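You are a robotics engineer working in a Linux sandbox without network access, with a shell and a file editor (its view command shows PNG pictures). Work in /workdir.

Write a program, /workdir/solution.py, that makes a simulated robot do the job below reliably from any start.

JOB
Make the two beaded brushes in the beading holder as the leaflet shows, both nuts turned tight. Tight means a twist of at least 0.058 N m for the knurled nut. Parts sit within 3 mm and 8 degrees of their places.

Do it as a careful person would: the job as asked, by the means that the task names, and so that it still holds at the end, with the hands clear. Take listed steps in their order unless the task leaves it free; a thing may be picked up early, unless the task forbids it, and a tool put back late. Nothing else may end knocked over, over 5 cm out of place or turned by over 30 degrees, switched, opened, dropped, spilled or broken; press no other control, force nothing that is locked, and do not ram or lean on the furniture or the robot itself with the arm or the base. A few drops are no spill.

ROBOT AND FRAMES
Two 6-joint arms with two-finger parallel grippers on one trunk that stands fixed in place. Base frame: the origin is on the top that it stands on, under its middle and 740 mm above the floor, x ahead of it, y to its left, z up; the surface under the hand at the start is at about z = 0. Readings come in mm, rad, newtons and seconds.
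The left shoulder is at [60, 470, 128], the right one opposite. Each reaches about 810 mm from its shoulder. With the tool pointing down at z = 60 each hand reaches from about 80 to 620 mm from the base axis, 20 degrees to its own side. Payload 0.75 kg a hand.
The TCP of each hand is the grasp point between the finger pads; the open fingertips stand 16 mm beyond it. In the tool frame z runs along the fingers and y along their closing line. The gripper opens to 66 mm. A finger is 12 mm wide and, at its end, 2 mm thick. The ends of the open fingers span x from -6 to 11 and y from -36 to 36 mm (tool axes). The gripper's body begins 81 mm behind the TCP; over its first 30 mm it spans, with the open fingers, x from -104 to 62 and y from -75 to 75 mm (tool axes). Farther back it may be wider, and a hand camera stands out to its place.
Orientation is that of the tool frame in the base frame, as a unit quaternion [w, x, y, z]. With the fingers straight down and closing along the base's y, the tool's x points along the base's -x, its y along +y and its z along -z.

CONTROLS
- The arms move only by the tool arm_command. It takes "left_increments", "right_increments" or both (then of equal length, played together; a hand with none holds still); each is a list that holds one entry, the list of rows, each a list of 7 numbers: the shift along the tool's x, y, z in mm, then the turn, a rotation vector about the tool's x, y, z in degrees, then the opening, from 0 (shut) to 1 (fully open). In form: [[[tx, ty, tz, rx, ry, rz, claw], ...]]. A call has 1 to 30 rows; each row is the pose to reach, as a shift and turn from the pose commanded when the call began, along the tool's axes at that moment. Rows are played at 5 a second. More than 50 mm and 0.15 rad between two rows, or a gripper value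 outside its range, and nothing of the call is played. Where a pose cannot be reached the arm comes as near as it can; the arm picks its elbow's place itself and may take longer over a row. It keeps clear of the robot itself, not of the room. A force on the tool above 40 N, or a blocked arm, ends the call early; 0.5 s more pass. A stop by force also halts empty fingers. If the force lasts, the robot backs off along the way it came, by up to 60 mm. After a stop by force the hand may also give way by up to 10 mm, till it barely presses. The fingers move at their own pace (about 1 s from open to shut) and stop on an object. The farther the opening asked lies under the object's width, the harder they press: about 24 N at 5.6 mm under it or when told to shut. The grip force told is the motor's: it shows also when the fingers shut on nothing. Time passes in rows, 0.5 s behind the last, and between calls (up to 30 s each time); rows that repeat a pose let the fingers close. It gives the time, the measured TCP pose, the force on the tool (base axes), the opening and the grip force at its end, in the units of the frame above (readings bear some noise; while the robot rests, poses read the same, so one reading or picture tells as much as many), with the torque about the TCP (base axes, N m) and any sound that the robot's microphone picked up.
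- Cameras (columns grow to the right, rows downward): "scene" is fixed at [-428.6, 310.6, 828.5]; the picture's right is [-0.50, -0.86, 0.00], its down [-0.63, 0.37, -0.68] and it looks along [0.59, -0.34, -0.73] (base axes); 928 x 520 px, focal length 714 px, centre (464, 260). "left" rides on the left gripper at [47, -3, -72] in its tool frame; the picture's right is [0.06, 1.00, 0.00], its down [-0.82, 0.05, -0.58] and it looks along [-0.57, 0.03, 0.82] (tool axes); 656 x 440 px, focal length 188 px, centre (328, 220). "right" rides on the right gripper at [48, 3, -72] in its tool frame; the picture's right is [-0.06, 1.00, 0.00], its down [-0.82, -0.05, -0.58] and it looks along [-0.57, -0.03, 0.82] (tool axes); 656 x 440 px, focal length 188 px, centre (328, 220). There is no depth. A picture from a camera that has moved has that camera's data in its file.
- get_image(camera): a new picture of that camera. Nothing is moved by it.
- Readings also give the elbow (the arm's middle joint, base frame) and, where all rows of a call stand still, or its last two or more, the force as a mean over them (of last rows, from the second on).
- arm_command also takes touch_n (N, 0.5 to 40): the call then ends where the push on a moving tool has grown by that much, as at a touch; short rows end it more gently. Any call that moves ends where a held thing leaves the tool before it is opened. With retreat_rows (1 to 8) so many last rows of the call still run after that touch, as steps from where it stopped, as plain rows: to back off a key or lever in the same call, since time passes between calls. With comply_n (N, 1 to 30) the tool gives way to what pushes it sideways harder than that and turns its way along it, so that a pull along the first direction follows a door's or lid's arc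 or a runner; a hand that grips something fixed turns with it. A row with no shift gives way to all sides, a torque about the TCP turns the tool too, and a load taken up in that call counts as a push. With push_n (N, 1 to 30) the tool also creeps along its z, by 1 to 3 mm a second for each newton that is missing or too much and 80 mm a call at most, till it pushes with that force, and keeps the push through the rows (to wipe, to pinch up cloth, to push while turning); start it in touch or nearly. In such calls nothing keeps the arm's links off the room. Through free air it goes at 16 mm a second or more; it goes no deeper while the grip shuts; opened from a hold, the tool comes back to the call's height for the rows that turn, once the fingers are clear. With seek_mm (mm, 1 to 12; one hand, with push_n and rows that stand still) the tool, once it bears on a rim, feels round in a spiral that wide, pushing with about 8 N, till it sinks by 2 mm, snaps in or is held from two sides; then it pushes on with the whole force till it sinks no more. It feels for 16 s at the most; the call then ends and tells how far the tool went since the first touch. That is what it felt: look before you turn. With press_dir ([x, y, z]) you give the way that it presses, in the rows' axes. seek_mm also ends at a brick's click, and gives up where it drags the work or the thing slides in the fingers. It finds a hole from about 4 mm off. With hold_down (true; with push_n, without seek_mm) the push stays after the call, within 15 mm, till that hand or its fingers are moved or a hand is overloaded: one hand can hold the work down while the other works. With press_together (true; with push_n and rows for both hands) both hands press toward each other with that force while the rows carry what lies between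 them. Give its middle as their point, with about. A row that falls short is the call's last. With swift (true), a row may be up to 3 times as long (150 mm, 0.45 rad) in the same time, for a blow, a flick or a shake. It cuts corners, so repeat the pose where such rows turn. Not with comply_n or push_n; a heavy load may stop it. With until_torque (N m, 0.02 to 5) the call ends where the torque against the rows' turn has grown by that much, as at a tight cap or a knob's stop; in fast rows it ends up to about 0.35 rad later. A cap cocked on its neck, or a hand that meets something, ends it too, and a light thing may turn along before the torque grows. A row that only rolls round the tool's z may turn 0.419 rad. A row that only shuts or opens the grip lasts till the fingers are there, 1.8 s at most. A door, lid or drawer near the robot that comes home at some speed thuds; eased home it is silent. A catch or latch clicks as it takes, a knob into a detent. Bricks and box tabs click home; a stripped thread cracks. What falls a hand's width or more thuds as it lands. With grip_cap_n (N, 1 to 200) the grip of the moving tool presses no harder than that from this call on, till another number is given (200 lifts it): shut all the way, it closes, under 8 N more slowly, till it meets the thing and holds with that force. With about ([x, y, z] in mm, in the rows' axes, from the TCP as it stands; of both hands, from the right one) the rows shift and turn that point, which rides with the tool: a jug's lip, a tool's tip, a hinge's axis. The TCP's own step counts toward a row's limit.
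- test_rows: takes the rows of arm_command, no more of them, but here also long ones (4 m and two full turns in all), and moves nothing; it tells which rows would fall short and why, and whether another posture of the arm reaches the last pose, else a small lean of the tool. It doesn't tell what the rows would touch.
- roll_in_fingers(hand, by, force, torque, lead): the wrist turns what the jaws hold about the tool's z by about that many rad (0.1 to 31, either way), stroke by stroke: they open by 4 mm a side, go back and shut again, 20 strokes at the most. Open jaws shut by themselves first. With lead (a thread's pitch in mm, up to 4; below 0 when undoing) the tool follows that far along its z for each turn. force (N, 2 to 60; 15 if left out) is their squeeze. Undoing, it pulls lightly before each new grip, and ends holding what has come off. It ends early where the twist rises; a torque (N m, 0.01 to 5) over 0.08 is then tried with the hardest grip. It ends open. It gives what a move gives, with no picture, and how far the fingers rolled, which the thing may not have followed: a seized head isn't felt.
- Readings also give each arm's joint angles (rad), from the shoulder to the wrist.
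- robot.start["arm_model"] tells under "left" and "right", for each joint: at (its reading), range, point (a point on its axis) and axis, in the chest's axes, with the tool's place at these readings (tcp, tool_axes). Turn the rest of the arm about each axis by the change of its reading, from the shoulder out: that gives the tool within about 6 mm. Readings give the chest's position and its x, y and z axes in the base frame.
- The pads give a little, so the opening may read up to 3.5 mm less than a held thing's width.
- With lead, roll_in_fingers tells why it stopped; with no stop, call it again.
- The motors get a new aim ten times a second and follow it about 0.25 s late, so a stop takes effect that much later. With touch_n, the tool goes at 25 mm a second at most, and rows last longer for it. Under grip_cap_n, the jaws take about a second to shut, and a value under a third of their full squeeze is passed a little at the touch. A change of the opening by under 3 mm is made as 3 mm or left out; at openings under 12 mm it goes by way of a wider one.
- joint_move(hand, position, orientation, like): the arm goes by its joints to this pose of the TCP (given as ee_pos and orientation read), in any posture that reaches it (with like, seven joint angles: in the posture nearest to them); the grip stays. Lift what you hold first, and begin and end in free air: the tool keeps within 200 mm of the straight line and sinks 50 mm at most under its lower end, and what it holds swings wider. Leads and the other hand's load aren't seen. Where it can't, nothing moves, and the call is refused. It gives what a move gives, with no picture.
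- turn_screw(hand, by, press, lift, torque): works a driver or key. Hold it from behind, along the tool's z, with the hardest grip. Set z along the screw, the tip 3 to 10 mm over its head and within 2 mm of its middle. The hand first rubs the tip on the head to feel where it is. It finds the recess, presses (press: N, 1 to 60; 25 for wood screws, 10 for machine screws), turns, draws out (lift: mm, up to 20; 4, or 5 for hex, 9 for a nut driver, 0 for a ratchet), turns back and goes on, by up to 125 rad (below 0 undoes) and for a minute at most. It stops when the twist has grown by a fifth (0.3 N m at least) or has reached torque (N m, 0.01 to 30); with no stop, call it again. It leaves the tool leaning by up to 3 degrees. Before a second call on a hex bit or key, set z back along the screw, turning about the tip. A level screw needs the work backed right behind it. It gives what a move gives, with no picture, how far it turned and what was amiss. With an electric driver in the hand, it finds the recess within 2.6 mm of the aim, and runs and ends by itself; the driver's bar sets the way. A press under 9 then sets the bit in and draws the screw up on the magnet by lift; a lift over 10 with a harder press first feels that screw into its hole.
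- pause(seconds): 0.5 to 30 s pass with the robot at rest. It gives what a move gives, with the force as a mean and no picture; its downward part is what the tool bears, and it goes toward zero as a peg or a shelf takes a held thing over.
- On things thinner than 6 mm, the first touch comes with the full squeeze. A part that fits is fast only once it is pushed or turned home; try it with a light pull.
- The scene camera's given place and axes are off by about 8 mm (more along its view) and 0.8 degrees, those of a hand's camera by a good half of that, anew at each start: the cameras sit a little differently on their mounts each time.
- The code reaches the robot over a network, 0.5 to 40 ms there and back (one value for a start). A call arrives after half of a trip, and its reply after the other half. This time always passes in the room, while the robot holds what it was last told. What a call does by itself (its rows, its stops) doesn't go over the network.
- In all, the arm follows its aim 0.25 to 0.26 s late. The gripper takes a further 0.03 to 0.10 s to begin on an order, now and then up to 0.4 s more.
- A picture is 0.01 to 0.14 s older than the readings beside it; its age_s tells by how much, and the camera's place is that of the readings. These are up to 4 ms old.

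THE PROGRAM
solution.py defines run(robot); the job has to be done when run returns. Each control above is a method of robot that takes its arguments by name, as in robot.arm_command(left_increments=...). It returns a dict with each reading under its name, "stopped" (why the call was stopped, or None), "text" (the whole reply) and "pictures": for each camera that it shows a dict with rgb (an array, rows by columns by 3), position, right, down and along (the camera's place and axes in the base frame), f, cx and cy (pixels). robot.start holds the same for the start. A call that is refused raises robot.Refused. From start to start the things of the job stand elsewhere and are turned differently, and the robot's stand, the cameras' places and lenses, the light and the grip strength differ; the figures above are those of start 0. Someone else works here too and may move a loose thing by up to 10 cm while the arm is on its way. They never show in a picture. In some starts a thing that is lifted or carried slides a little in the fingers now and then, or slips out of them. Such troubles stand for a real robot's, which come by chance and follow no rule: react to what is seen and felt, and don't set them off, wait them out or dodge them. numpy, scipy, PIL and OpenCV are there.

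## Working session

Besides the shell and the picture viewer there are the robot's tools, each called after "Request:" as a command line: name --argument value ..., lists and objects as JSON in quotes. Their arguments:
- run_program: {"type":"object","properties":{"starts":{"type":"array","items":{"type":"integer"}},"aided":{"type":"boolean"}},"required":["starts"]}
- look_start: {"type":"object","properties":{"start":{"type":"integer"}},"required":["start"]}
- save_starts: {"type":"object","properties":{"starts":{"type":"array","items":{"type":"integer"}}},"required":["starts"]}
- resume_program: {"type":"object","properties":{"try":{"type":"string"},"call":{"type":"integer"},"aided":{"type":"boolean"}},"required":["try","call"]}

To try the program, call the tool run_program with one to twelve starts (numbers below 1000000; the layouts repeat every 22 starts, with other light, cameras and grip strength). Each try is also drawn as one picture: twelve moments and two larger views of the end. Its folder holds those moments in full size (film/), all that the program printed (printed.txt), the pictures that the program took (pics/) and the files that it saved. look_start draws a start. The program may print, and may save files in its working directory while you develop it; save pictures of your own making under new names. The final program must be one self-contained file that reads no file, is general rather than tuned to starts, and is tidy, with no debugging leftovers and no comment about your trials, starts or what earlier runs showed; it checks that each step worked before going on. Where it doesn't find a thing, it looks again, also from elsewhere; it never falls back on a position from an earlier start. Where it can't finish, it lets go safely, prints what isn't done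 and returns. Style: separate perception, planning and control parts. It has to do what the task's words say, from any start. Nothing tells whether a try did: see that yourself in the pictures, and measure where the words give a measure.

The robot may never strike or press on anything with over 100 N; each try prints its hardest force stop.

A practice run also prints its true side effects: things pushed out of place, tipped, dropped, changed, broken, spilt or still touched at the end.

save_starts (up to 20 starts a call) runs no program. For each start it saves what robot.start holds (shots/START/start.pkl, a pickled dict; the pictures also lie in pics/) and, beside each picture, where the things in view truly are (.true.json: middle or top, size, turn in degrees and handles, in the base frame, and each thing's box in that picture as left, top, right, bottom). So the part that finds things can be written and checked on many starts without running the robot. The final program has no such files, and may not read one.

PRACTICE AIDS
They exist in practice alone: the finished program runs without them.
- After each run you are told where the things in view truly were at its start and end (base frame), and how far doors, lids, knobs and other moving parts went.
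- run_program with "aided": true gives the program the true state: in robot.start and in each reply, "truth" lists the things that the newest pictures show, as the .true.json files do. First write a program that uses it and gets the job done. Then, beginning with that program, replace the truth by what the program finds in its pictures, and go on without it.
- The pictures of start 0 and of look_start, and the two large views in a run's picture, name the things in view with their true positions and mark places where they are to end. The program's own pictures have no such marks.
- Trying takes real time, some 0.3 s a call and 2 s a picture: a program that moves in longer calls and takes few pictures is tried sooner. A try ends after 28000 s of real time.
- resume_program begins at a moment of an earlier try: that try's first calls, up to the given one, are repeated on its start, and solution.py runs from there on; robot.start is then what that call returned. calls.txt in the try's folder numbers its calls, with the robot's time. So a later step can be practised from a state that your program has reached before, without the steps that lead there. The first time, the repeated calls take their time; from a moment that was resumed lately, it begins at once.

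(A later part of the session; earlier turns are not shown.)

```bash
cd /workdir && cat src/00_head.py src/10_facts.py
```

```text
"""Makes the two beaded brushes in the beading holder.

Parts of this file:
  GEOMETRY    poses and simple solids
  FACTS       sizes of the things, and the leaflet's recipe
  KINEMATICS  the arm's model and its calibration
  PERCEPTION  finding the station, the leaflet, the parts and what a hand holds
  PLANNING    clearance, paths and grasps
  CONTROL     moving the arms
  JOB         the steps of the leaflet, each one checked

Lengths are in mm and angles in rad. A pose is a 4 x 4 matrix; most functions take stacks of them.
"""
import itertools
from contextlib import contextmanager, suppress
from copy import copy
from dataclasses import dataclass, field, replace
from functools import cached_property

import cv2
import numpy as np
from scipy import ndimage
from scipy.sparse.csgraph import dijkstra
from scipy.spatial.transform import Rotation


class Trouble(Exception):
    """A step has not worked."""


# ======================================================================================================
# GEOMETRY
# ======================================================================================================

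X, Y, Z = 0, 1, 2
DEG = np.pi / 180
UP = np.array([0.0, 0.0, 1.0])


def shift(x=0.0, y=0.0, z=0.0):
    """The pose that is only shifted."""
    offset = np.stack(np.broadcast_arrays(x, y, z), axis=-1)
    pose = np.tile(np.eye(4), offset.shape[:-1] + (1, 1))
    pose[..., :3, 3] = offset
    return pose


def turn(axis, angle):
    """The pose that is only turned about the x, y or z axis."""
    pose = shift(np.zeros(np.shape(angle)))
    i, j = (axis + 1) % 3, (axis + 2) % 3
    pose[..., i, i] = pose[..., j, j] = np.cos(angle)
    pose[..., j, i] = np.sin(angle)
    pose[..., i, j] = -np.sin(angle)
    return pose


def on_table(x, y, yaw, z=0.0):
    return shift(x, y, z) @ turn(Z, yaw)


def nudge(step):
    """The pose given by six numbers: a shift and a rotation vector."""
    step = np.asarray(step, float)
    pose = shift(step[..., 0], step[..., 1], step[..., 2])
    turns = Rotation.from_rotvec(step[..., 3:].reshape(-1, 3)).as_matrix()
    pose[..., :3, :3] = turns.reshape(step.shape[:-1] + (3, 3))
    return pose


def gap(first, second):
    """The six numbers that nudge the first pose into the second."""
    between = inverse(first) @ second
    turns = Rotation.from_matrix(between[..., :3, :3].reshape(-1, 3, 3)).as_rotvec()
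    return np.concatenate([place(between), turns.reshape(between.shape[:-2] + (3,))], axis=-1)


def inverse(pose):
    result = np.array(pose)
    result[..., :3, :3] = np.swapaxes(pose[..., :3, :3], -1, -2)
    result[..., :3, 3] = -np.einsum("...ij,...j->...i", result[..., :3, :3], place(pose))
    return result


def place(pose):
    return pose[..., :3, 3]


def axis_of(pose, axis):
    return pose[..., :3, axis]


def carry(pose, points):
    """Points that are given in the frame of a pose, in the frame that the pose is given in."""
    return np.asarray(points, float) @ np.swapaxes(pose[..., :3, :3], -1, -2) + place(pose)[..., None, :]


def length(vectors):
    return np.linalg.norm(vectors, axis=-1)


def unit(vectors):
    return vectors / np.maximum(length(vectors), 1e-9)[..., None]


def wrap(angle, period=2 * np.pi):
    return (angle + period / 2) % period - period / 2


def heading(vectors):
    return np.arctan2(vectors[..., 1], vectors[..., 0])


def slant(vectors):
    """The angle between unit vectors and the vertical."""
    return np.arccos(np.clip(vectors[..., 2], -1, 1))


def pointing(position, direction):
    """A pose whose z axis has this direction and whose y axis is level."""
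    return on_table(*position[:2], heading(direction), position[2]) @ turn(Y, slant(unit(direction)))


def grid(*axes):
    """All combinations of the given values, one in each row."""
    return np.stack(np.meshgrid(*map(np.atleast_1d, axes), indexing="ij"), axis=-1).reshape(-1, len(axes)) * 1.0


def slopes(function, values, step=1e-4):
    """The value of a function that takes stacks of vectors, and its Jacobian."""
    results = function(values + np.vstack([np.zeros(len(values)), step * np.eye(len(values))]))
    return results[0], np.moveaxis(results[1:] - results[0], 0, -1) / step


@dataclass
class Solid:
    """A box, or a cylinder about its z axis, given by its middle and its half sizes."""
    name: str
    pose: np.ndarray
    half: tuple
    round: bool = False

    def moved(self, pose):
        return replace(self, pose=pose @ self.pose)


def block(name, x, y, size, bottom=0.0):
    return Solid(name, shift(x, y, bottom + size[2] / 2), tuple(np.divide(size, 2)))


def cylinder(name, start, end, radius):
    start, end = np.array(start, float), np.array(end, float)
    return Solid(name, pointing((start + end) / 2, end - start), (radius, radius, length(end - start) / 2), True)


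def distances(solids, points):
    """How far the points lie outside each solid; the solids run along the last axis."""
    inward = inverse(np.array([solid.pose for solid in solids])).astype(np.float32)
    half = np.array([solid.half for solid in solids], np.float32)
    is_round = np.array([solid.round for solid in solids])
    flat = np.asarray(points, np.float32).reshape(-1, 3)
    x, y, z = (np.abs(flat @ inward[:, k, :3].T + inward[:, k, 3]) for k in (X, Y, Z))
    x[:, is_round], y[:, is_round] = np.sqrt(x[:, is_round] ** 2 + y[:, is_round] ** 2), 0
    x, y, z = x - half[:, X], y - half[:, Y], z - half[:, Z]
    outside = np.sqrt(np.maximum(x, 0) ** 2 + np.maximum(y, 0) ** 2 + np.maximum(z, 0) ** 2)
    inside = np.minimum(np.maximum(np.maximum(x, y), z), 0)
    return (outside + inside).reshape(np.shape(points)[:-1] + (len(solids),))
# ======================================================================================================
# FACTS
# ======================================================================================================

# The station: the holder, the pin board and the brush rest. Its frame lies on the table under the
# holder's middle; seen from the holder's label, x points away and y to the left.
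HOLDER_TOP = 67.6
HOLDER = block("holder", 0, 0, (59.8, 169.7, HOLDER_TOP))
BOARD = block("board", 0, 275, (109.6, 269.2, 8))
REST = block("rest", 12.3, -235, (144.8, 149.7, 5.2))
WOODWORK = (HOLDER, BOARD, REST)
SOCKET_SIZE = (16.8, 27.8)
SOCKET_Y = {"left": 42.0, "right": -42.0}
FITTINGS = (
    [block("bracket", 0, y, (22, 20, 6)) for y in (-95, 95)]
    + [cylinder("pin", (x, 275 + y, 8), (x, 275 + y, 17), 1.5) for x, y in grid((-29, 29), np.arange(-108, 109, 54))]
    + [block("notch", 53, y, (10, 18, 28)) for y in (-197, -273)]
)

# Round the station: the part of the table that the parts lie on, and a fence that keeps the arms off the room.
WORK_X, WORK_Y = (-300, 340), (-560, 640)
FENCE = [block("fence", 0, y, (2000, 60, 1200)) for y in (-830, 830)] + [block("fence", 600, 0, (60, 2000, 1200))]

# The leaflet stands like an easel. Its frame lies under its middle, and its face looks toward -x.
# Its drawings of the holder are given by y and the way up the face, then by their width and height.
LEAFLET_DRAWINGS = (
    [(152, 237, 78, 38), (102, 39, 80, 40), (-100, 51, 146, 54)]
    + [(y, 213, 60, 26) for y in (52, -48, -149)] + [(y, 121, 60, 26) for y in (152, 52, -49)]
)
LEAFLET_WIDTH, LEAFLET_DEPTH, LEAFLET_HEIGHT, LEAFLET_LEAN = 420.0, 193.0, 265.0, 26 * DEG
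LEAFLET_SLOPE = LEAFLET_HEIGHT / np.cos(LEAFLET_LEAN)
LEAFLET_FOOT = shift(-LEAFLET_DEPTH / 2) @ turn(Y, LEAFLET_LEAN)
LEAFLET = (
    Solid("leaflet", LEAFLET_FOOT @ shift(10, 0, LEAFLET_SLOPE / 2), (10, LEAFLET_WIDTH / 2, LEAFLET_SLOPE / 2)),
    block("leaflet", 62, 0, (70, LEAFLET_WIDTH, LEAFLET_HEIGHT)),
    block("leaflet", 20, 0, (130, LEAFLET_WIDTH, 100)),
)

# The robot's own post, in the base frame, and the foot of an arm, about its shoulder.
POST = (
    cylinder("post", (0, 0, 0), (0, 0, 36), 51),
    cylinder("post", (3, 0, 0), (3, 0, 100), 38),
    cylinder("post", (10, 0, 90), (-160, 0, 570), 21),
)
ARM_FOOT = (
    cylinder("foot", (0, 0, 0), (0, 0, 25), 110),
    cylinder("foot", (0, 0, 0), (0, 0, 85), 98),
    cylinder("foot", (0, 0, 0), (0, 0, 155), 62),
    block("foot", -130, 0, (130, 96, 55)),
)

FULL_OPENING = 66.0
FINGERTIP = np.array([4.0, 0.0, 16.0])


def rings(*profile, squash=1.0):
    """Corners of a turned body about z, from pairs of radius and z; squash narrows it along x."""
    angles = np.linspace(0, 2 * np.pi, 28, endpoint=False)
    return np.vstack([np.c_[r * squash * np.cos(angles), r * np.sin(angles), np.full(len(angles), z)] for r, z in profile])


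@dataclass(frozen=True, eq=False)
class Shape:
    """A thing made of convex pieces, with its bore or rod along z. Width is what the fingers span;
    mouths are the ends of z at which a bore opens."""
    width: float
    height: float
    pieces: tuple
    mouths: tuple = (-1, 1)

    @cached_property
    def corners(self):
        return np.vstack(self.pieces)

    def reach_down(self, pose):
        """How far it reaches below its frame's origin."""
        return -(pose[..., 2, :3] @ self.corners.T).min(axis=-1)

    def resting(self, turns, x, y, floor):
        """Poses, turned like these, in which it touches a level floor."""
        return shift(x, y, floor + self.reach_down(turns)) @ turns


ROUND = Shape(21, 18, (rings(*[(np.sqrt(10.4 ** 2 - z ** 2), z) for z in np.linspace(-9, 9, 11)]),))
DISC = Shape(24, 10, (rings((10.6, -5), (11.8, -3.4), (11.8, 3.4), (10.6, 5)),))
BARREL = Shape(17, 20, (rings(*[(8.5 - 0.022 * z ** 2, z) for z in np.linspace(-10, 10, 7)]),))
CUBE = Shape(16, 16, (np.vstack([grid(*[(-h, h) for h in half]) for half in np.eye(3) + 6.9]),))
NUT = Shape(17, 17, (rings((8.2, -8.5), (8.5, -7.5), (8.5, 3), (6.5, 6.8), (1.5, 8.5)),), mouths=(-1,))
BORE_RADIUS, BORE_MOUTH_DEPTH = 2.7, 1.0

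# A brush's frame has the rod along z and the head wide along y; in a socket it is level with the holder's top.
COLLAR_TOP, ROD_TIP, HEAD_LENGTH = 4.4, 76.0, 59.0
BRISTLES = rings((12.8, -26.5), (13.3, -42), (11.5, -52), (7.5, -57), (3, -HEAD_LENGTH), squash=0.58)
FERRULE = rings((13.2, -26.5), (13.2, 1.4), squash=0.6)
COLLAR = rings((13.5, 1.4), (13.5, COLLAR_TOP))
ROD = rings((2, COLLAR_TOP), (2, ROD_TIP))
BRUSH = Shape(4, ROD_TIP + HEAD_LENGTH, (BRISTLES, FERRULE, COLLAR, ROD), mouths=())
BRISTLES_MIDDLE = -41.0
BRUSH_LYING = turn(Y, 83 * DEG)
CRADLES = shift(-1.5, np.array([-197, -273]), 26) @ turn(Y, np.pi / 2) @ turn(Z, 2 * DEG)
SOCKET_PLAY = 11 * DEG

TIGHT_TWIST = 0.058
WRIST_STIFFNESS = 1.45

# Tints as ranges of hue (degrees) and of strength, measured from the table's colour; see chroma().
TINTS = {
    "wood": ((-47, -19), (0.24, 0.57)), "pale": ((-8, 75), (0.09, 0.3)), "golden": ((-88, -49), (0.33, 2)),
    "pink": ((11, 34), (0.33, 0.9)), "purple": ((45, 75), (0.38, 2)), "blue": ((95, 130), (0.35, 2)),
    "teal": ((155, 195), (0.3, 2)), "green": ((-145, -110), (0.3, 2)), "red": ((-12, 9), (0.7, 2)),
    "brown": ((-19, 2), (0.27, 0.5)),
}


@dataclass(frozen=True, eq=False)
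class Kind:
    """A sort of loose thing, with a tint for each piece of its shape."""
    name: str
    shape: Shape
    tints: tuple

    @property
    def tint(self):
        return self.tints[0]

    def pieces_seen_from(self, eye):
        """A silver wall mirrors the table, so that only the end that faces the eye stands out."""
        if self.shape is DISC and self.tint == "pale" and abs(unit(eye)[Z]) > 0.5:
            return (DISC.corners[DISC.corners[:, Z] * eye[Z] > 0],)
        return self.shape.pieces


KINDS = {name: Kind(name, shape, tuple(tints.split())) for name, shape, tints in (
    ("pink round bead", ROUND, "pink"), ("blue round bead", ROUND, "blue"), ("red round bead", ROUND, "red"),
    ("gold disc bead", DISC, "golden"), ("silver disc bead", DISC, "pale"),
    ("white cube bead", CUBE, "pale"), ("teal cube bead", CUBE, "teal"), ("green cube bead", CUBE, "green"),
    ("purple barrel bead", BARREL, "purple"), ("yellow barrel bead", BARREL, "golden"),
    ("knurled nut", NUT, "golden"),
    ("pink blush brush", BRUSH, "pink pale pale pale"), ("brown contour brush", BRUSH, "brown golden golden pale"))}

# The leaflet's steps: what goes into or onto each socket, from the bottom up. Cubes end square with the holder.
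RECIPE = {side: [KINDS[name] for name in names] for side, names in {
    "left": ("pink blush brush", "pink round bead", "gold disc bead", "white cube bead", "purple barrel bead", "knurled nut"),
    "right": ("brown contour brush", "teal cube bead", "yellow barrel bead", "silver disc bead", "blue round bead", "knurled nut"),
}.items()}
NUT_LEVEL = 5
STEPS = [(side, level) for level in range(NUT_LEVEL + 1) for side in RECIPE]
CUBE_LEVELS = {side: [kind.shape for kind in kinds].index(CUBE) for side, kinds in RECIPE.items()}


def stack_height(side, level):
    """How high the parts below a level reach over the holder's top."""
    return COLLAR_TOP + sum(kind.shape.height for kind in RECIPE[side][1:level])


def seat(side, level):
    """Where a part belongs, in the station's frame."""
    height = stack_height(side, level) + RECIPE[side][level].shape.height / 2 if level else 0.0
    return shift(0, SOCKET_Y[side], HOLDER_TOP + height)
```

```bash
cd /workdir && cat src/32_station.py src/60_bench.py src/62_finder.py
```

```text
# ======================================================================================================
# PERCEPTION: the station, the leaflet and the cameras' true poses
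# ======================================================================================================

SCENE_CAMERA_SPREAD = np.diag(np.r_[[6.0] * 3, [0.5 * DEG] * 3] ** 2)
CAMERA_JITTER = np.diag(np.r_[[0.3] * 3, [0.08 * DEG] * 3] ** 2)


def rim(solid, margin, z, spacing=22.0):
    """Points round a block's outline, that far outside it, at a height."""
    half = np.add(solid.half[:2], margin)
    xs, ys = (np.linspace(-h, h, int(2 * h / spacing) + 2) for h in half)
    points = np.vstack([grid(xs, (-half[Y], half[Y]), z), grid((-half[X], half[X]), ys[1:-1], z)])
    return points + place(solid.pose) * (1, 1, 0)


def top_of(solid):
    return place(solid.pose)[Z] + solid.half[Z]


@dataclass
class Patch:
    """Points of a large thing or beside it, and how far each tint that shows there speaks for the thing."""
    points: np.ndarray
    weights: dict

    def evidence(self, view):
        return sum(weight * view.colours.are(tint).astype(np.float32) for tint, weight in self.weights.items())


def leaflet_patches():
    """The drawings of the holder on the leaflet, the paper round them, and the table at its foot."""
    drawings = np.array([(0, *drawing) for drawing in LEAFLET_DRAWINGS])
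    middles, halves = drawings[:, :3], np.c_[np.ones(len(drawings)), drawings[:, 3:] / 2]
    inside = middles[:, None] + halves[:, None] * grid(0, (-0.7, 0, 0.7), (-0.5, 0.5))
    paper = grid(0, np.arange(-200, 201, 25), np.arange(6, 280, 26))
    paper = paper[np.any(np.abs(paper[:, None] - middles) > halves + 5, axis=-1).all(axis=1)]
    foot = np.vstack([
        grid(-LEAFLET_DEPTH / 2 - np.array([6, 25]), np.linspace(-1, 1, 11) * LEAFLET_WIDTH / 2, 0),
        grid(-LEAFLET_DEPTH / 2 + np.array([0, 20, 40]), np.array([-1, 1]) * (LEAFLET_WIDTH / 2 + 6), 0)])
    return [Patch(carry(LEAFLET_FOOT, inside.reshape(-1, 3)), dict(wood=1, pale=-1, table=-1)),
            Patch(carry(LEAFLET_FOOT, paper), dict(pale=1, wood=-1, table=-1)), Patch(foot, dict(table=1, pale=-0.5))]


LEAFLET_PATCHES = leaflet_patches()
STATION_PATCHES = [
    Patch(np.vstack([rim(solid, -margin, top_of(solid)) for solid in WOODWORK for margin in (6, 22)]), dict(wood=1, table=-1)),
    Patch(np.vstack([rim(solid, 10, 0) for solid in WOODWORK]), dict(table=1, wood=-0.5))]


def find_on_table(view, patches, around, reach, swing, cell):
    """The pose of a large thing on the table, and the picture's support for it, from -1 to 1. The search
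    spans +-reach and +-swing about a pose, in steps of a cell at first."""
    images, yaw_step = [patch.evidence(view) for patch in patches], cell / 150

    def support(image, points):
        return sample(image, view.project(carry(around, points)))

    def marks(trials):
        poses = on_table(*trials.T)
        return np.mean([support(image, carry(poses, patch.points)).mean(axis=-1) for patch, image in zip(patches, images)], axis=0)

    cells = np.arange(-45, 46) * cell
    plane = grid(cells, cells, 0).reshape(len(cells), len(cells), 3)
    layers = [(support(image, plane + z * UP) / len(patch.points), patch.points[patch.points[:, Z] == z])
              for patch, image in zip(patches, images) for z in np.unique(patch.points[:, Z])]
    rough = []
    for yaw in np.arange(-swing, swing + 1e-6, yaw_step):
        total = sum(np.roll(layer, (-round(x / cell), -round(y / cell)), axis=(0, 1))
                    for layer, points in layers for x, y, _ in carry(turn(Z, yaw), points))
        total[length(plane) > reach] = -np.inf
        rough.append((total.max(), *plane.reshape(-1, 3)[np.argmax(total), :2], yaw))
    fine = []
    for _, *best in sorted(rough)[-4:]:
        for size in (0.6, 0.3, 0.15, 0.07):
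            trials = best + grid(*[np.arange(-2, 3)] * 3) * (cell, cell, yaw_step) * size
            scores = marks(trials)
            best = trials[scores > scores.max() - 5e-4].mean(axis=0)
        fine.append((scores.max(), *best))
    score, *best = max(fine)
    return around @ on_table(*best), score


def find_station(scene):
    return find_on_table(scene, STATION_PATCHES, np.eye(4), 450, np.pi, 20.0)


def find_leaflet(scene, station):
    """The leaflet's pose in the station's frame; it stands behind the station and faces it."""
    scene = scene.seen_from(station)
    fix = fix_camera(scene, scene.pose, SCENE_CAMERA_SPREAD, True)
    return find_on_table(replace(scene, pose=fix.pose) if fix else scene, LEAFLET_PATCHES, shift(270), 230, 40 * DEG, 10.0)


def floor_under(station, spot):
    """The height of the table or the woodwork at a place."""
    local = carry(inverse(station), [spot])[0]
    return max([0.0] + [top_of(solid) for solid in WOODWORK if np.all(np.abs(local - place(solid.pose))[:2] < solid.half[:2])])


def station_edges():
    """Points on the woodwork's edges and the sockets' rims: places, directions, the normals of the
    two faces that meet there, and whether each is on a socket."""
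    rows, axes = [], np.eye(3)

    def add(middle, along, half, first, second, is_socket, spacing):
        for t in np.linspace(-1, 1, int(2 * half / spacing)) * (half - 3):
            rows.append((middle + t * along, along, first, second, is_socket))

    for solid, k, u, v in itertools.product(WOODWORK, (X, Y, Z), (-1, 1), (-1, 1)):
        i, j = (k + 1) % 3, (k + 2) % 3
        middle = place(solid.pose) + axes[i] * u * solid.half[i] + axes[j] * v * solid.half[j]
        add(middle, axes[k], solid.half[k], axes[i] * u, axes[j] * v, False, 6 if solid is HOLDER else 10)
    for y, k, u in itertools.product(SOCKET_Y.values(), (X, Y), (-1, 1)):
        middle = (0, y, HOLDER_TOP) + axes[1 - k] * u * SOCKET_SIZE[1 - k] / 2
        add(middle, axes[k], SOCKET_SIZE[k] / 2, UP, -axes[1 - k] * u, True, 4)
    return [np.array(column) for column in zip(*rows)]


STATION_EDGES = station_edges()


def match_station(view, camera, reach, open_sockets):
    """Edge points of the station with the pixels and normals at which the picture shows them.
    The camera's pose is given in the station's frame."""
    points, along, first, second, is_socket = STATION_EDGES
    facing = [np.sum((place(camera) - points) * normal, axis=1) > 0 for normal in (first, second)]
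    pixels = view.project(points, camera)
    seen = np.where(is_socket, facing[0] & open_sockets, facing[0] != facing[1]) & view.shows(pixels, 5)
    if not seen.any():
        return points[seen], pixels[seen], pixels[seen]
    points, pixels, is_socket = points[seen], pixels[seen], is_socket[seen, None]
    outward = second[seen] + np.where(is_socket, 0, first[seen])
    normals = unit(view.project(points + 0.1 * along[seen], camera) - pixels)[:, ::-1] * (-1, 1)
    normals *= np.sign(np.sum((view.project(points + 0.1 * outward, camera) - pixels) * normals, axis=1))[:, None]
    offsets, (inner, before, after, outer) = profiles(view, pixels, normals, reach)
    drop, red_inside, red_outside = before - after, chroma(inner)[..., 0], chroma(outer)[..., 0]
    into_socket = (red_outside > 0.15) & (outer.sum(axis=-1) < 0.75 * inner.sum(axis=-1))
    onto_table = (red_outside < 0.13) & (outer.mean(axis=-1) > 32)
    found = best_edges(offsets, np.where(is_socket, drop.mean(axis=-1), drop[..., 0] - drop[..., 1]),
                       (red_inside > 0.2) & np.where(is_socket, into_socket, onto_table), 3.0)
    good = np.isfinite(found)
    return points[good], (pixels + found[:, None] * normals)[good], normals[good]


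def rough_camera(view, camera, covariance):
    """The nudge, among those likely, that lays the woodwork best over the wood in the picture."""
    images = [cv2.GaussianBlur(patch.evidence(view), (0, 0), 1.5) for patch in STATION_PATCHES]
    random, mean, spread = np.random.default_rng(0), np.zeros(6), covariance
    for _ in range(7):
        trials = random.multivariate_normal(mean, spread, 500)
        marks = sum(sample(image, view.project(patch.points, camera @ nudge(trials))).sum(axis=-1)
                    for patch, image in zip(STATION_PATCHES, images))
        marks -= 0.5 * np.sum(trials @ np.linalg.inv(covariance) * trials, axis=1)
        best = trials[np.argsort(marks)[-40:]]
        mean, spread = best.mean(axis=0), 1.5 * np.cov(best.T) + 1e-3 * covariance
    return mean


@dataclass
class Fix:
    """A hand camera's pose in the station's frame, measured in one picture."""
    pose: np.ndarray
    covariance: np.ndarray

    @property
    def weight(self):
        return np.linalg.inv(self.covariance + CAMERA_JITTER)


def fix_camera(view, camera, covariance, open_sockets):
    """Measures the camera's pose from the station's edges, starting at a guess; None if it can't."""
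    rough = np.trace(covariance[3:, 3:]) > (0.8 * DEG) ** 2
    values, prior = rough_camera(view, camera, covariance) if rough else np.zeros(6), np.linalg.inv(covariance)
    for reach in (9, 6, 4, 2.5, 2) if rough else (5, 3, 2):
        points, pixels, normals = match_station(view, camera @ nudge(values), reach, open_sockets)
        if len(points) < 25:
            return None
        values, errors, (information, pull) = robust_fit(
            lambda v: np.sum((view.project(points, camera @ nudge(v)) - pixels) * normals, axis=-1),
            values, prior, 0.25 * reach)
    if np.mean(np.abs(errors) < 0.8) < 0.7:
        return None
    spread = np.linalg.inv(information + 0.01 * prior)
    return Fix(camera @ nudge(spread @ (pull + 0.01 * prior @ values)), spread)


class Surveyor:
    """Finds the station's pose and the arms' calibrations together, from fixes of the hand cameras."""
    STATION_SPREAD = np.array([20.0, 20.0, 2.5 * DEG])
    DISCORD = 40.0

    def __init__(self, station, calibrations):
        self.guess, self.calibrations = station, calibrations
        self.shots, self.fixes = {hand: [] for hand in calibrations}, []
        self.spread = np.concatenate([self.STATION_SPREAD] + [Calibration.SPREAD] * len(calibrations))
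        self.values, self.covariance = np.zeros(len(self.spread)), np.diag(self.spread ** 2)

    def station(self, values=None):
        values = self.values if values is None else values
        return self.guess @ on_table(values[..., 0], values[..., 1], values[..., 2])

    def share(self, hand):
        first = 3 + len(Calibration.SPREAD) * list(self.calibrations).index(hand)
        return slice(first, first + len(Calibration.SPREAD))

    def camera(self, hand, joints_read, values):
        """A camera's pose in the station's frame."""
        own = values[..., self.share(hand)]
        return inverse(self.station(values)) @ self.calibrations[hand].camera(joints_read, own)

    def expect(self, hand, joints_read):
        """Where the camera should be, and how surely."""
        pose = self.camera(hand, joints_read, self.values)
        _, jacobian = slopes(lambda v: gap(pose, self.camera(hand, joints_read, v)), self.values)
        return pose, jacobian @ self.covariance @ jacobian.T + CAMERA_JITTER

    def add(self, hand, joints_read, view):
        """Takes a picture in. A false fix leads the later ones astray; so where several pictures go
        unexplained, all of this hand's are tried anew, the latest first."""
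        self.shots[hand].append((joints_read, view))
        self.measure(hand, joints_read, view)
        if self.agreeing(hand) < len(self.shots[hand]) - 1:
            other = copy(self)
            other.fixes = [entry for entry in self.fixes if entry[0] != hand]
            other.solve()
            for shot in self.shots[hand][::-1]:
                other.measure(hand, *shot)
            if other.agreeing(hand) > self.agreeing(hand):
                self.fixes, self.values, self.covariance = other.fixes, other.values, other.covariance
        for name, calibration in self.calibrations.items():
            calibration.adopt(self.values[self.share(name)])

    def measure(self, hand, joints_read, view):
        fix = fix_camera(view, *self.expect(hand, joints_read), True)
        if fix:
            self.fixes.append((hand, joints_read, fix))
            self.solve()

    def solve(self):
        for _ in range(3):
            information, pull = np.diag(self.spread ** -2), -self.values / self.spread ** 2
            for hand, joints_read, fix in self.fixes:
                error, jacobian = slopes(lambda v: gap(fix.pose, self.camera(hand, joints_read, v)), self.values)
                weight = fix.weight
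                if sum(entry[0] == hand for entry in self.fixes) > 3 and fix is not self.fixes[-1][2]:
                    weight = weight / (1 + error @ weight @ error / self.DISCORD)
                information += jacobian.T @ weight @ jacobian
                pull -= jacobian.T @ weight @ error
            self.covariance = np.linalg.inv(information)
            self.values = self.values + self.covariance @ pull

    def discords(self, hand):
        errors = [(gap(fix.pose, self.camera(hand, joints_read, self.values)), fix)
                  for name, joints_read, fix in self.fixes if name == hand]
        return np.array([error @ fix.weight @ error for error, fix in errors])

    def agreeing(self, hand):
        """How many of a hand's fixes the calibration explains."""
        return np.sum(self.discords(hand) < self.DISCORD)
# ======================================================================================================
# JOB: getting about and getting to know the table
# ======================================================================================================

# Along the station toward the arm, the TCP's height, the yaw from the arm's own heading, and the tilt.
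CALIBRATION_VIEWS = [(along, height, yaw * DEG, tilt * DEG) for along, height, yaw, tilt in (
    (230, 210, 0, -10), (230, 150, 70, -15), (150, 160, 140, -10), (60, 170, 70, 5), (30, 180, 0, -5),
    (170, 130, 0, 25), (130, 150, -70, 10), (120, 170, -130, -10), (150, 150, 0, -30), (260, 80, 0, 0))]
VIEW_SHIFTS = np.array(sorted(grid((0, -30, 30, -60, 60), (0, -40, 40), (0, 30, 60, 100)), key=length))


class Bench:
    """The two arms and the layout. One arm moves at a time, while the other is parked."""

    def __init__(self, robot):
        self.robot = robot
        self.arms = {name: Arm(robot, name) for name in ("left", "right")}
        self.blocked = {name: [] for name in self.arms}
        self.layout = self.planner = None

    def other(self, arm):
        return next(each for each in self.arms.values() if each is not arm)

    def space(self, arm):
        other = self.other(arm)
        solids = self.layout.solids() + arm_solids(other.chain, other.joints)
        return Space(arm.chain, solids, max(arm.opening, arm.width), arm.load)

    def drive(self, arm, posture):
        """Takes an arm to a posture. One that meets something on its way goes back and avoids that place."""
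        for margin, speed in ((22.0, 1.0), (13.0, 0.6), (6.0, 0.3)) if np.isfinite(posture).all() else ():
            path = plan_path(self.space(arm), arm.joints, posture, margin, self.blocked[arm.name])
            if path is None:
                continue
            try:
                arm.travel(path, speed * (0.8 if len(arm.load) else 1.0))
            except Stopped:
                self.blocked[arm.name].append(arm.joints)
                arm.travel(way_back(path, arm.joints), 0.5)
                raise
            return
        raise Interrupted(f"the {arm.name} arm finds no way")

    def is_parked(self, arm):
        return length((arm.joints - parking(arm.chain)) * JOINT_LEVERS) < 60

    def park(self, arm):
        if not self.is_parked(arm):
            self.drive(arm, parking(arm.chain))

    def go(self, arm, posture):
        self.park(self.other(arm))
        self.drive(arm, posture)

    def rise(self, arm):
        """Draws the hand straight up until it has room, or as far as that helps."""
        lifts = shift(z=np.arange(0, 101, 10.0)) @ arm.tool
        room = self.space(arm).clearance(arm.chain.solve(lifts))
        arm.glide(lifts[np.argmax(np.minimum(room, 35))], 0.3, learn=False)

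    def find_furniture(self):
        """Sets up the layout from the scene camera; gives its support for the station and the leaflet."""
        picture = self.robot.get_image(camera="scene")["pictures"]["scene"]
        scene = View.of(picture, picture_pose(picture))
        station, station_support = find_station(scene)
        leaflet, leaflet_support = find_leaflet(scene, station)
        self.layout = Layout(station, leaflet, [arm.chain.shoulder for arm in self.arms.values()])
        self.planner = Planner(self.layout, {name: arm.chain for name, arm in self.arms.items()})
        return station_support, leaflet_support

    def survey(self):
        """Finds the station and calibrates the arms on it; gives the pictures taken meanwhile."""
        if min(self.find_furniture()) < 0.6:
            for arm in self.arms.values():
                self.park(arm)
            if self.find_furniture()[0] < 0.5:
                raise Trouble("the holder can't be found")
        surveyor = Surveyor(self.layout.station, {name: arm.calibration for name, arm in self.arms.items()})
        shots = [(arm, *shot) for arm in self.arms.values() for shot in self.calibrate(arm, surveyor)]
        for arm, joints_read, view in shots:
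            view.pose = arm.calibration.camera(joints_read)
        self.planner.dazzled = {arm.name for arm, _, view in shots if view.is_dazzled}
        return [view for _, _, view in shots]

    def calibrate(self, arm, surveyor):
        """Looks at the station from several postures and yields the joints' readings with the pictures."""
        side = np.sign(carry(inverse(self.layout.station), [arm.chain.shoulder])[0, Y])
        self.park(self.other(arm))
        for extra_height in (0, 40):
            for along, height, yaw, tilt in CALIBRATION_VIEWS:
                middle = carry(self.layout.station, [(0, side * along, height + extra_height)])[0]
                yaw = heading(middle - arm.chain.shoulder) + np.sign(arm.chain.shoulder[Y]) * yaw
                postures = arm.chain.solve(tool_down(middle + VIEW_SHIFTS, yaw, tilt))
                roomy = self.space(arm).clearance(postures) > 40
                if not roomy.any():
                    continue
                try:
                    self.drive(arm, postures[np.argmax(roomy)])
                except Interrupted:
                    continue
                view = arm.look()
                surveyor.add(arm.name, arm.read, view)
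                self.layout.station = surveyor.station()
                yield arm.read, view
            if surveyor.agreeing(arm.name) >= 7:
                return
        raise Trouble(f"the {arm.name} camera can't make out the holder")
# ======================================================================================================
# JOB: looking for things
# ======================================================================================================

class Finder:
    """Keeps the stock up to date with the hands' cameras."""
    CLOSE, WIDE = 140.0, 200.0

    def __init__(self, bench, views):
        self.bench, self.layout, self.stock = bench, bench.layout, bench.layout.stock
        self.coverage = Coverage(self.layout)
        self.focus = place(self.layout.station)
        self.take_in(views)

    def take_in(self, views):
        screens = self.layout.screens()
        self.stock.update(views, self.layout.station, screens)
        for view in views:
            self.coverage.add(view, screens)

    def look_at(self, spot, distance, wanted_slant, earlier=()):
        """A picture of a spot from another side than the earlier views; None if no arm can take one."""
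        options = []
        for name, arm in self.bench.arms.items():
            postures, costs = self.bench.planner.viewpoints(
                name, arm.opening, spot, distance, wanted_slant, [view.eye for view in earlier])
            costs = costs + length((postures - arm.joints) * JOINT_LEVERS) / 60 + length(spot - arm.chain.shoulder) / 12
            options += [(cost, arm, posture) for cost, posture in zip(costs, postures)]
        for _, arm, posture in sorted(options, key=lambda option: option[0])[:12:4]:
            try:
                self.bench.go(arm, posture)
            except Interrupted:
                continue
            return arm.look()
        return None

    def inspect(self, thing):
        """Looks closely at what lies where a thing was seen, and enters that in its place."""
        tint, spot, views, showing, match = thing.kind.tint, thing.mark, [], [], None
        for wanted_slant in np.array((20, 35, 35)) * DEG:
            view = self.look_at(spot, self.CLOSE * (1.25 if thing.kind.shape is BRUSH else 1), wanted_slant, views)
            if view is None:
                break
            views.append(view)
            spot, is_shown = spot_of(view, tint, spot, self.layout.station, self.layout.screens())
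            if is_shown:
                showing.append(view)
                match = identify(showing, tint, spot, self.layout.station)
            if is_certain(match, len(showing)) or (not showing and len(views) == 2):
                break
        self.stock.forget(thing)
        if match:
            self.stock.enter(Thing(match.kind, match.pose, match.score, self.CLOSE, inspected=True))
        else:
            self.stock.refuted.append((tint, spot))
        self.take_in(views)
        return self.stock.at(match.pose) if match else None

    def search(self, radius=np.inf):
        """Takes one look at the unseen part of the table round the focus; tells whether any was left."""
        spot = self.coverage.next_spot(self.focus, radius)
        if spot is not None:
            view = self.look_at(spot, self.WIDE, 15 * DEG)
            self.take_in([view] if view else [])
            self.coverage.mark(spot, 25 if view else 60, True)
        return spot is not None

    def miss(self, spot):
        """Takes note that a thing has gone from a place, so that the search begins anew there."""
        self.focus = spot
        self.coverage.mark(spot, np.inf, False)
        self.stock.refuted.clear()

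    def locate(self, kind):
        """A thing of this kind, just inspected."""
        for _ in range(2):
            for _ in range(70):
                candidates = self.stock.of_kind(kind) or self.stock.mistakable_for(kind)
                if candidates:
                    thing = self.inspect(candidates[0])
                    if thing and thing.kind is kind:
                        return thing
                    if thing is None and candidates[0].inspected:
                        self.miss(candidates[0].middle)
                elif not self.search():
                    break
            self.miss(self.focus)
            for thing in self.stock.things:
                thing.inspected = False
        raise Trouble(f"no {kind.name} can be found")

    def is_mounted(self, side, level, view=None):
        """Whether the part that belongs at this seat is there; a picture at hand is tried first."""
        stack, views = self.layout.stack(side), []
        spot = place(self.layout.seat(side, 0)) + (stack_height(side, level + 1) + 6) * UP
        for _ in range(3):
            view = view or self.look_at(spot, 150, 25 * DEG, views)
            if view is None:
                break
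            if stack.has(view, level):
                return True
            views, view = views + [view], None
        return False

    def lifts_stack(self, arm, side, certainty=0.5):
        """Raises a hand a little, and tells whether the brush under it has come along."""
        before = arm.look()
        arm.glide(shift(z=13) @ arm.tool, 0.2, learn=False)
        return self.layout.stack(side).comes_along(before, arm.look()) > certainty

    def cube_skew(self, side):
        """How far a mounted cube is turned from square with the holder."""
        stack, views = self.layout.stack(side), []
        for _ in range(5):
            view = self.look_at(place(stack.seat(CUBE_LEVELS[side])), 105, 50 * DEG, views)
            views += [view] if view else []
            skew = stack.cube_skew(views) if len(views) > 1 else None
            if skew is not None:
                return skew
        raise Trouble(f"the cube on the {side} brush can't be made out")
```

```bash
cd /workdir && cat src/64_handling.py src/68_job.py
```

```text
# ======================================================================================================
# JOB: handling one thing
# ======================================================================================================

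class Lost(Trouble):
    """A thing isn't where it was, or has left the fingers."""


PROBE_OFFSETS = [(0, 0)] * 2 + [(radius * np.cos(angle), radius * np.sin(angle)) for radius, angles in (
    (2.2, (0, 180, 90, 270)), (4.4, (0, 180, 45, 225, 135, 315))) for angle in np.array(angles) * DEG]
STROKE = 5.5


class Handling:
    """Takes a thing with one arm and brings it to a target."""

    def __init__(self, bench, finder, thing, transfer):
        self.bench, self.finder, self.layout = bench, finder, bench.layout
        self.thing, self.kind, self.shape = thing, thing.kind, thing.kind.shape
        self.arm, self.held, self.target = bench.arms[transfer.hand], transfer.held, transfer.target
        self.width = self.view = self.shown = None

    # ---- taking

    def take(self):
        arm, opening = self.arm, self.shape.width + FINGER_ROOM
        arm.opening = opening + 8
        self.bench.go(arm, arm.chain.solve(shift(z=HOVER) @ self.thing.pose @ inverse(self.held)))
        pose = self.confirm()
        take, floor = pose @ inverse(self.held), self.layout.floor(place(pose))
        space = self.bench.planner.space(arm.name, opening, self.thing)
        down_and_up = arm.chain.solve(shift(z=np.array([12, 0, 5, HOVER])) @ take)
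        if np.isinf(take_costs(space, take[None], floor))[0] or arm.refuses(down_and_up):
            raise Interrupted("the way down isn't free")
        arm.opening = opening
        arm.glide(shift(z=12) @ take)
        arm.settle(shift(z=12) @ take, 1.2, 3.0, tries=2)
        arm.glide(take, 0.2)
        if not arm.settle(take, 1.6, 1.3, tries=3) and length(arm.miss(take)) > 4:
            raise Interrupted("the fingers don't get down beside it")
        self.grip(pose, floor)
        arm.glide(shift(z=HOVER) @ take)
        self.check()

    def confirm(self):
        """The thing's pose as the last look before the grasp shows it. Where a dazzled camera shows
        nothing, the inspection just before stands, and the fingers will tell."""
        view, thing = self.arm.look(), self.thing
        match = find_again(view, thing.kind, thing.pose, self.layout.floor(thing.middle))
        if match is None and view.is_dazzled:
            return thing.pose
        if match is None:
            self.layout.stock.forget(thing)
        self.finder.take_in([view])
        if match is None:
            raise Lost(f"the {thing.kind.name} isn't where it was")
        thing.pose = match.pose
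        return match.pose

    def grip(self, pose, floor):
        """Shuts the fingers on the thing, and looks where it has rolled to between them."""
        arm = self.arm
        self.held = as_gripped(self.held, inverse(arm.tool) @ pose)
        self.layout.stock.forget(self.thing)
        width = arm.grip(0.0)
        if not max(self.shape.width - 5, 1) < width < self.shape.width + 2:
            raise Lost(f"the fingers have missed the {self.kind.name}")
        self.width = width
        self.check()
        match = refit([self.view], self.kind, arm.tool @ self.held, floor)
        if match.outline > 0.45 and self.shape is not BRUSH:
            self.held = as_gripped(self.held, inverse(arm.tool) @ match.pose)

    @property
    def was_taken(self):
        return self.width is not None

    @property
    def is_holding(self):
        return self.was_taken and self.arm.opening == 0 and self.arm.width > 0.45 * self.width

    def feel(self):
        if not self.is_holding:
            raise Lost(f"the {self.kind.name} has slipped out of the fingers")

    def check(self):
        """Makes sure that the thing is still held, and follows it where it has slid."""
        self.feel()
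        self.view = self.arm.look()
        view = self.view.seen_from(self.arm.tool)
        shown = find_held(view, self.kind, self.held)
        if self.shown is None:
            self.shown = shown
        elif shown is not None:
            slide = slide_between(view, self.shape, self.shown, shown)
            if slide is not None:
                print(f"The {self.kind.name} seems to have slid in the fingers.")
                self.held, self.shown = as_gripped(self.held, slide @ self.held), shown
        self.arm.load = load_balls(self.shape, self.held)

    # ---- bringing

    def best_put(self, wrist=None):
        """The tool's pose at the target for the thing as it is held, with the wrist near an angle."""
        arm = self.arm
        space = self.bench.planner.space(arm.name, self.shape.width + RELEASE_ROOM, self.target.side)
        puts, costs = self.target.puts(space, self.held)
        turns = np.abs(np.nan_to_num(arm.chain.mirror * arm.chain.solve(puts)[:, 5]) - (arm.wrist if wrist is None else wrist))
        if np.isinf(costs.min()):
            raise Trouble(f"the {self.kind.name} lies badly in the fingers")
        return puts[np.argmin(costs + turns * (1.5 if wrist is None else 40))]

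    def bring(self, wrist=None):
        """Carries the thing to the top of the straight way down and gives its own pose at that way's end."""
        for _ in range(4):
            put, held = self.best_put(wrist), self.held
            self.bench.go(self.arm, self.arm.chain.solve(shift(z=self.target.descent) @ put))
            self.check()
            if length(gap(held, self.held)[3:]) < 5 * DEG:
                return put @ held
        raise Trouble(f"the {self.kind.name} keeps sliding in the fingers")

    def tool_for(self, pose, height=0.0):
        """The tool's pose that has the thing at a height over a pose."""
        return shift(z=height) @ pose @ inverse(self.held)

    def let_go(self, put):
        """Opens the fingers, wide where there is room so that nothing clings to them, and draws them up."""
        self.arm.grip(self.width + RELEASE_ROOM + (18 if self.target.side else 8 if self.shape is BRUSH else 1))
        self.arm.load = NO_LOAD
        self.arm.glide(shift(z=self.target.descent + 5) @ put, 0.5)

    def set_down(self):
        goal = self.bring()
        self.arm.glide(self.tool_for(goal, 8))
        self.arm.glide(self.tool_for(goal, 0.3), 0.15, learn=False)
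        self.feel()
        self.let_go(self.tool_for(goal))
        self.layout.stock.enter(Thing(self.kind, goal, 1.0, Finder.CLOSE, inspected=True))

    # ---- mounting

    def mount(self, side, level):
        """Puts a brush into its socket, slides a bead down its rod, or starts a nut on it."""
        if self.shape is BRUSH:
            self.slide_home(shift(z=-0.5) @ self.feel_in(self.bring(), HEAD_LENGTH, 22, 15))
        elif self.shape is NUT:
            self.start_nut(side, ROD_TIP - stack_height(side, level))
        else:
            goal = self.in_line(self.bring(), level)
            self.slide_home(shift(z=0.5) @ self.feel_in(goal, ROD_TIP - stack_height(side, level), 9, 5))

    def in_line(self, goal, level):
        """A goal on a rod, corrected across the view by where the last picture shows the part beneath."""
        cover = carry(self.arm.tool @ self.held, 1.15 * self.shape.corners)
        offset, across = self.layout.stack(self.target.side).offset(self.view, level - 1, cover), axis_of(self.arm.tool, Y)
        return shift(*0.8 * (offset @ across) * across) @ goal

    def feel_in(self, goal, mouth, depth, least):
        """Lowers the thing by a depth past the height at which it meets the socket or the rod, at one
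        place after another, till it sinks in by the least depth. Gives the goal that is in line."""
        arm, forward = self.arm, turn(Z, heading(np.cross(axis_of(self.arm.tool, Y), UP)))
        for offset in PROBE_OFFSETS:
            if self.shape is NUT and (slant(-axis_of(self.held, Z)) > 4 * DEG or length(place(self.held)[:2]) > 3):
                break
            aim = shift(*place(forward @ shift(*offset))) @ goal
            arm.glide(self.tool_for(aim, mouth + 6), 0.2)
            arm.settle(self.tool_for(aim, mouth + 6))
            if self.sinks(self.tool_for(aim, mouth), depth, least):
                return aim
            arm.glide(self.tool_for(aim, mouth + 8), 0.2, learn=False)
            self.check()
        arm.glide(self.tool_for(goal, self.target.descent), 0.3, learn=False)
        raise Trouble(f"the {self.kind.name} doesn't go in as it is held")

    def sinks(self, top, depth, least):
        """Whether the tool gets straight down from a pose by the least depth. One that lags but meets no
        force is sent farther."""
        for reach in (depth, depth + 4):
            self.arm.glide(shift(z=-reach) @ top, 0.1, learn=False)
            self.feel()
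            miss = self.arm.miss(top)
            if miss[Z] > least:
                return length(miss[:2]) < 1.5 * miss[Z]
            if self.arm.bears:
                break
        return False

    def slide_home(self, goal):
        put = self.tool_for(goal)
        self.arm.glide(put, 0.25, learn=False)
        if self.arm.miss(put)[Z] < -8:
            self.arm.glide(shift(z=self.target.descent) @ put, 0.3, learn=False)
            raise Trouble(f"the {self.kind.name} sticks on its way down")
        self.let_go(put)

    def start_nut(self, side, tip):
        """Turns the nut onto the thread, and lets go of it only when it holds under a light pull."""
        arm = self.arm
        self.feel_in(self.in_line(self.bring(wrist=-STROKE / 2), NUT_LEVEL), tip, 7, 2.7)
        arm.roll(STROKE / 2 - arm.wrist, 0.25)
        turned = arm.tool
        if not self.finder.lifts_stack(arm, side, certainty=0.72):
            self.check()
            arm.glide(shift(z=22) @ turned, 0.3)
            raise Trouble("the nut doesn't catch the thread")
        arm.glide(turned, 0.15, learn=False)
        self.let_go(turned)

    # ---- after a trouble

    def back_off(self):
        """Raises the hand, and puts the thing down in a free place if it is still held."""
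        arm = self.arm
        for _ in range(3):
            with suppress(Trouble):
                if not self.is_holding:
                    arm.load = NO_LOAD
                    arm.grip(max(arm.opening, self.shape.width + RELEASE_ROOM))
                self.bench.rise(arm)
                if self.is_holding:
                    self.target = self.bench.planner.refuge(arm.name, self.kind, self.held, arm.tool, self.finder.coverage.shown)
                    self.set_down()
                return
        if self.is_holding:
            self.lower_and_open()

    def lower_and_open(self):
        """Leaves the thing on whatever is right under it."""
        arm, pose = self.arm, self.arm.tool @ self.held
        with suppress(Interrupted):
            arm.glide(shift(z=self.shape.reach_down(pose) - pose[Z, 3]) @ arm.tool, 0.12, learn=False, touch_n=12)
        self.finder.miss(place(pose))
        self.let_go(arm.tool)
# ======================================================================================================
# JOB: the leaflet's steps
# ======================================================================================================

class Job:
    ATTEMPTS = 30

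    def __init__(self, robot):
        self.bench, self.finder = Bench(robot), None
        self.to_do, self.faults = list(STEPS), []

    @property
    def layout(self):
        return self.bench.layout

    def run(self):
        self.prepare()
        self.build()

    def prepare(self):
        self.finder = Finder(self.bench, self.bench.survey())
        self.clear_round_holder()

    def build(self):
        while self.to_do:
            self.do_step(*self.to_do[0])
            self.to_do.pop(0)
        self.faults += [f"the {side} brush doesn't stand in the holder with its nut on"
                        for side in RECIPE if not self.finder.is_mounted(side, NUT_LEVEL)]

    def clear_round_holder(self):
        """Moves the parts to a roomier place that the rods would hem in."""
        planner, steps = self.bench.planner, {RECIPE[side][level]: (side, level) for side, level in STEPS if level}
        tries_left = dict.fromkeys(steps, 8)

        def is_due(thing):
            return thing and tries_left.get(thing.kind) and planner.is_hemmed_in(thing)

        while True:
            while self.finder.search(radius=140):
                pass
            seen = next(filter(is_due, self.layout.stock.things), None)
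            if seen is None:
                return
            thing = self.finder.inspect(seen)
            if is_due(thing):
                self.move(thing, planner.relay(thing, *steps[thing.kind], self.finder.coverage.shown), None)
            tries_left[seen.kind] -= 1

    def do_step(self, side, level):
        self.bring_to_seat(side, level)
        if level == NUT_LEVEL:
            self.fasten(side)

    def bring_to_seat(self, side, level):
        kind, self.bench.planner.shunned = RECIPE[side][level], []
        for _ in range(self.ATTEMPTS):
            thing = self.finder.locate(kind)
            transfer = self.bench.planner.next_move(thing, side, level, self.finder.coverage.shown)
            if self.move(thing, transfer, (side, level)) and self.is_seated(side, level, self.bench.arms[transfer.hand].look()):
                return
        raise Trouble(f"the {kind.name} can't be brought to its place")

    def move(self, thing, transfer, step):
        """Carries out a transfer; tells whether the thing may have got to its seat."""
        if transfer is None:
            thing.inspected = False
            return False
        handling, side = Handling(self.bench, self.finder, thing, transfer), transfer.target.side
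        try:
            handling.take()
            if side:
                handling.mount(*step)
            else:
                handling.set_down()
            return side is not None
        except Trouble as trouble:
            print(f"Trouble with the {thing.kind.name}: {trouble}.")
            has_left, spot = handling.was_taken and not handling.is_holding, place(handling.arm.tool)
            if has_left or isinstance(trouble, Lost):
                self.finder.miss(spot)
            else:
                self.bench.planner.shunned.append(transfer.take)
            handling.back_off()
            return has_left and side is not None and length((spot - place(self.layout.seat(*step)))[:2]) < 40

    def is_seated(self, side, level, view=None):
        """Looks whether a part is at its seat, and takes note of that."""
        self.layout.levels[side] = level + 1
        if self.finder.is_mounted(side, level, view):
            return True
        self.layout.levels[side] = max(level, 1)
        self.finder.miss(place(self.layout.seat(side, level)))
        return False

    def fasten(self, side):
        """Tightens a nut that sits on its rod, with the cube under it square."""
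        for attempt in range(4):
            screwing = Screwing(self.bench, self.finder, side)
            try:
                screwing.tighten()
                if attempt == 3 or not Squaring(screwing).run():
                    self.faults.append(f"the {side} brush or its cube may not be square with the holder")
                return
            except Trouble as trouble:
                print(f"Trouble with the {side} nut: {trouble}.")
                if not self.is_seated(side, NUT_LEVEL):
                    self.bring_to_seat(side, NUT_LEVEL)
        raise Trouble(f"the {side} nut can't be tightened")

    def withdraw(self):
        """Takes the hands clear of the work."""
        for arm in sorted(self.bench.arms.values(), key=self.bench.is_parked) if self.layout else ():
            try:
                self.bench.park(arm)
            except Interrupted:
                with suppress(Interrupted):
                    self.bench.rise(arm)

    def report(self):
        left = [f"{RECIPE[side][level].name} ({side})" for side, level in self.to_do] + self.faults
        return "Not done: " + "; ".join(left) + "." if left else "Both brushes are made."


def run(robot):
    job = Job(robot)
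    try:
        job.run()
    except Trouble as trouble:
        print(f"Giving up: {trouble}.")
    job.withdraw()
    print(job.report())
```

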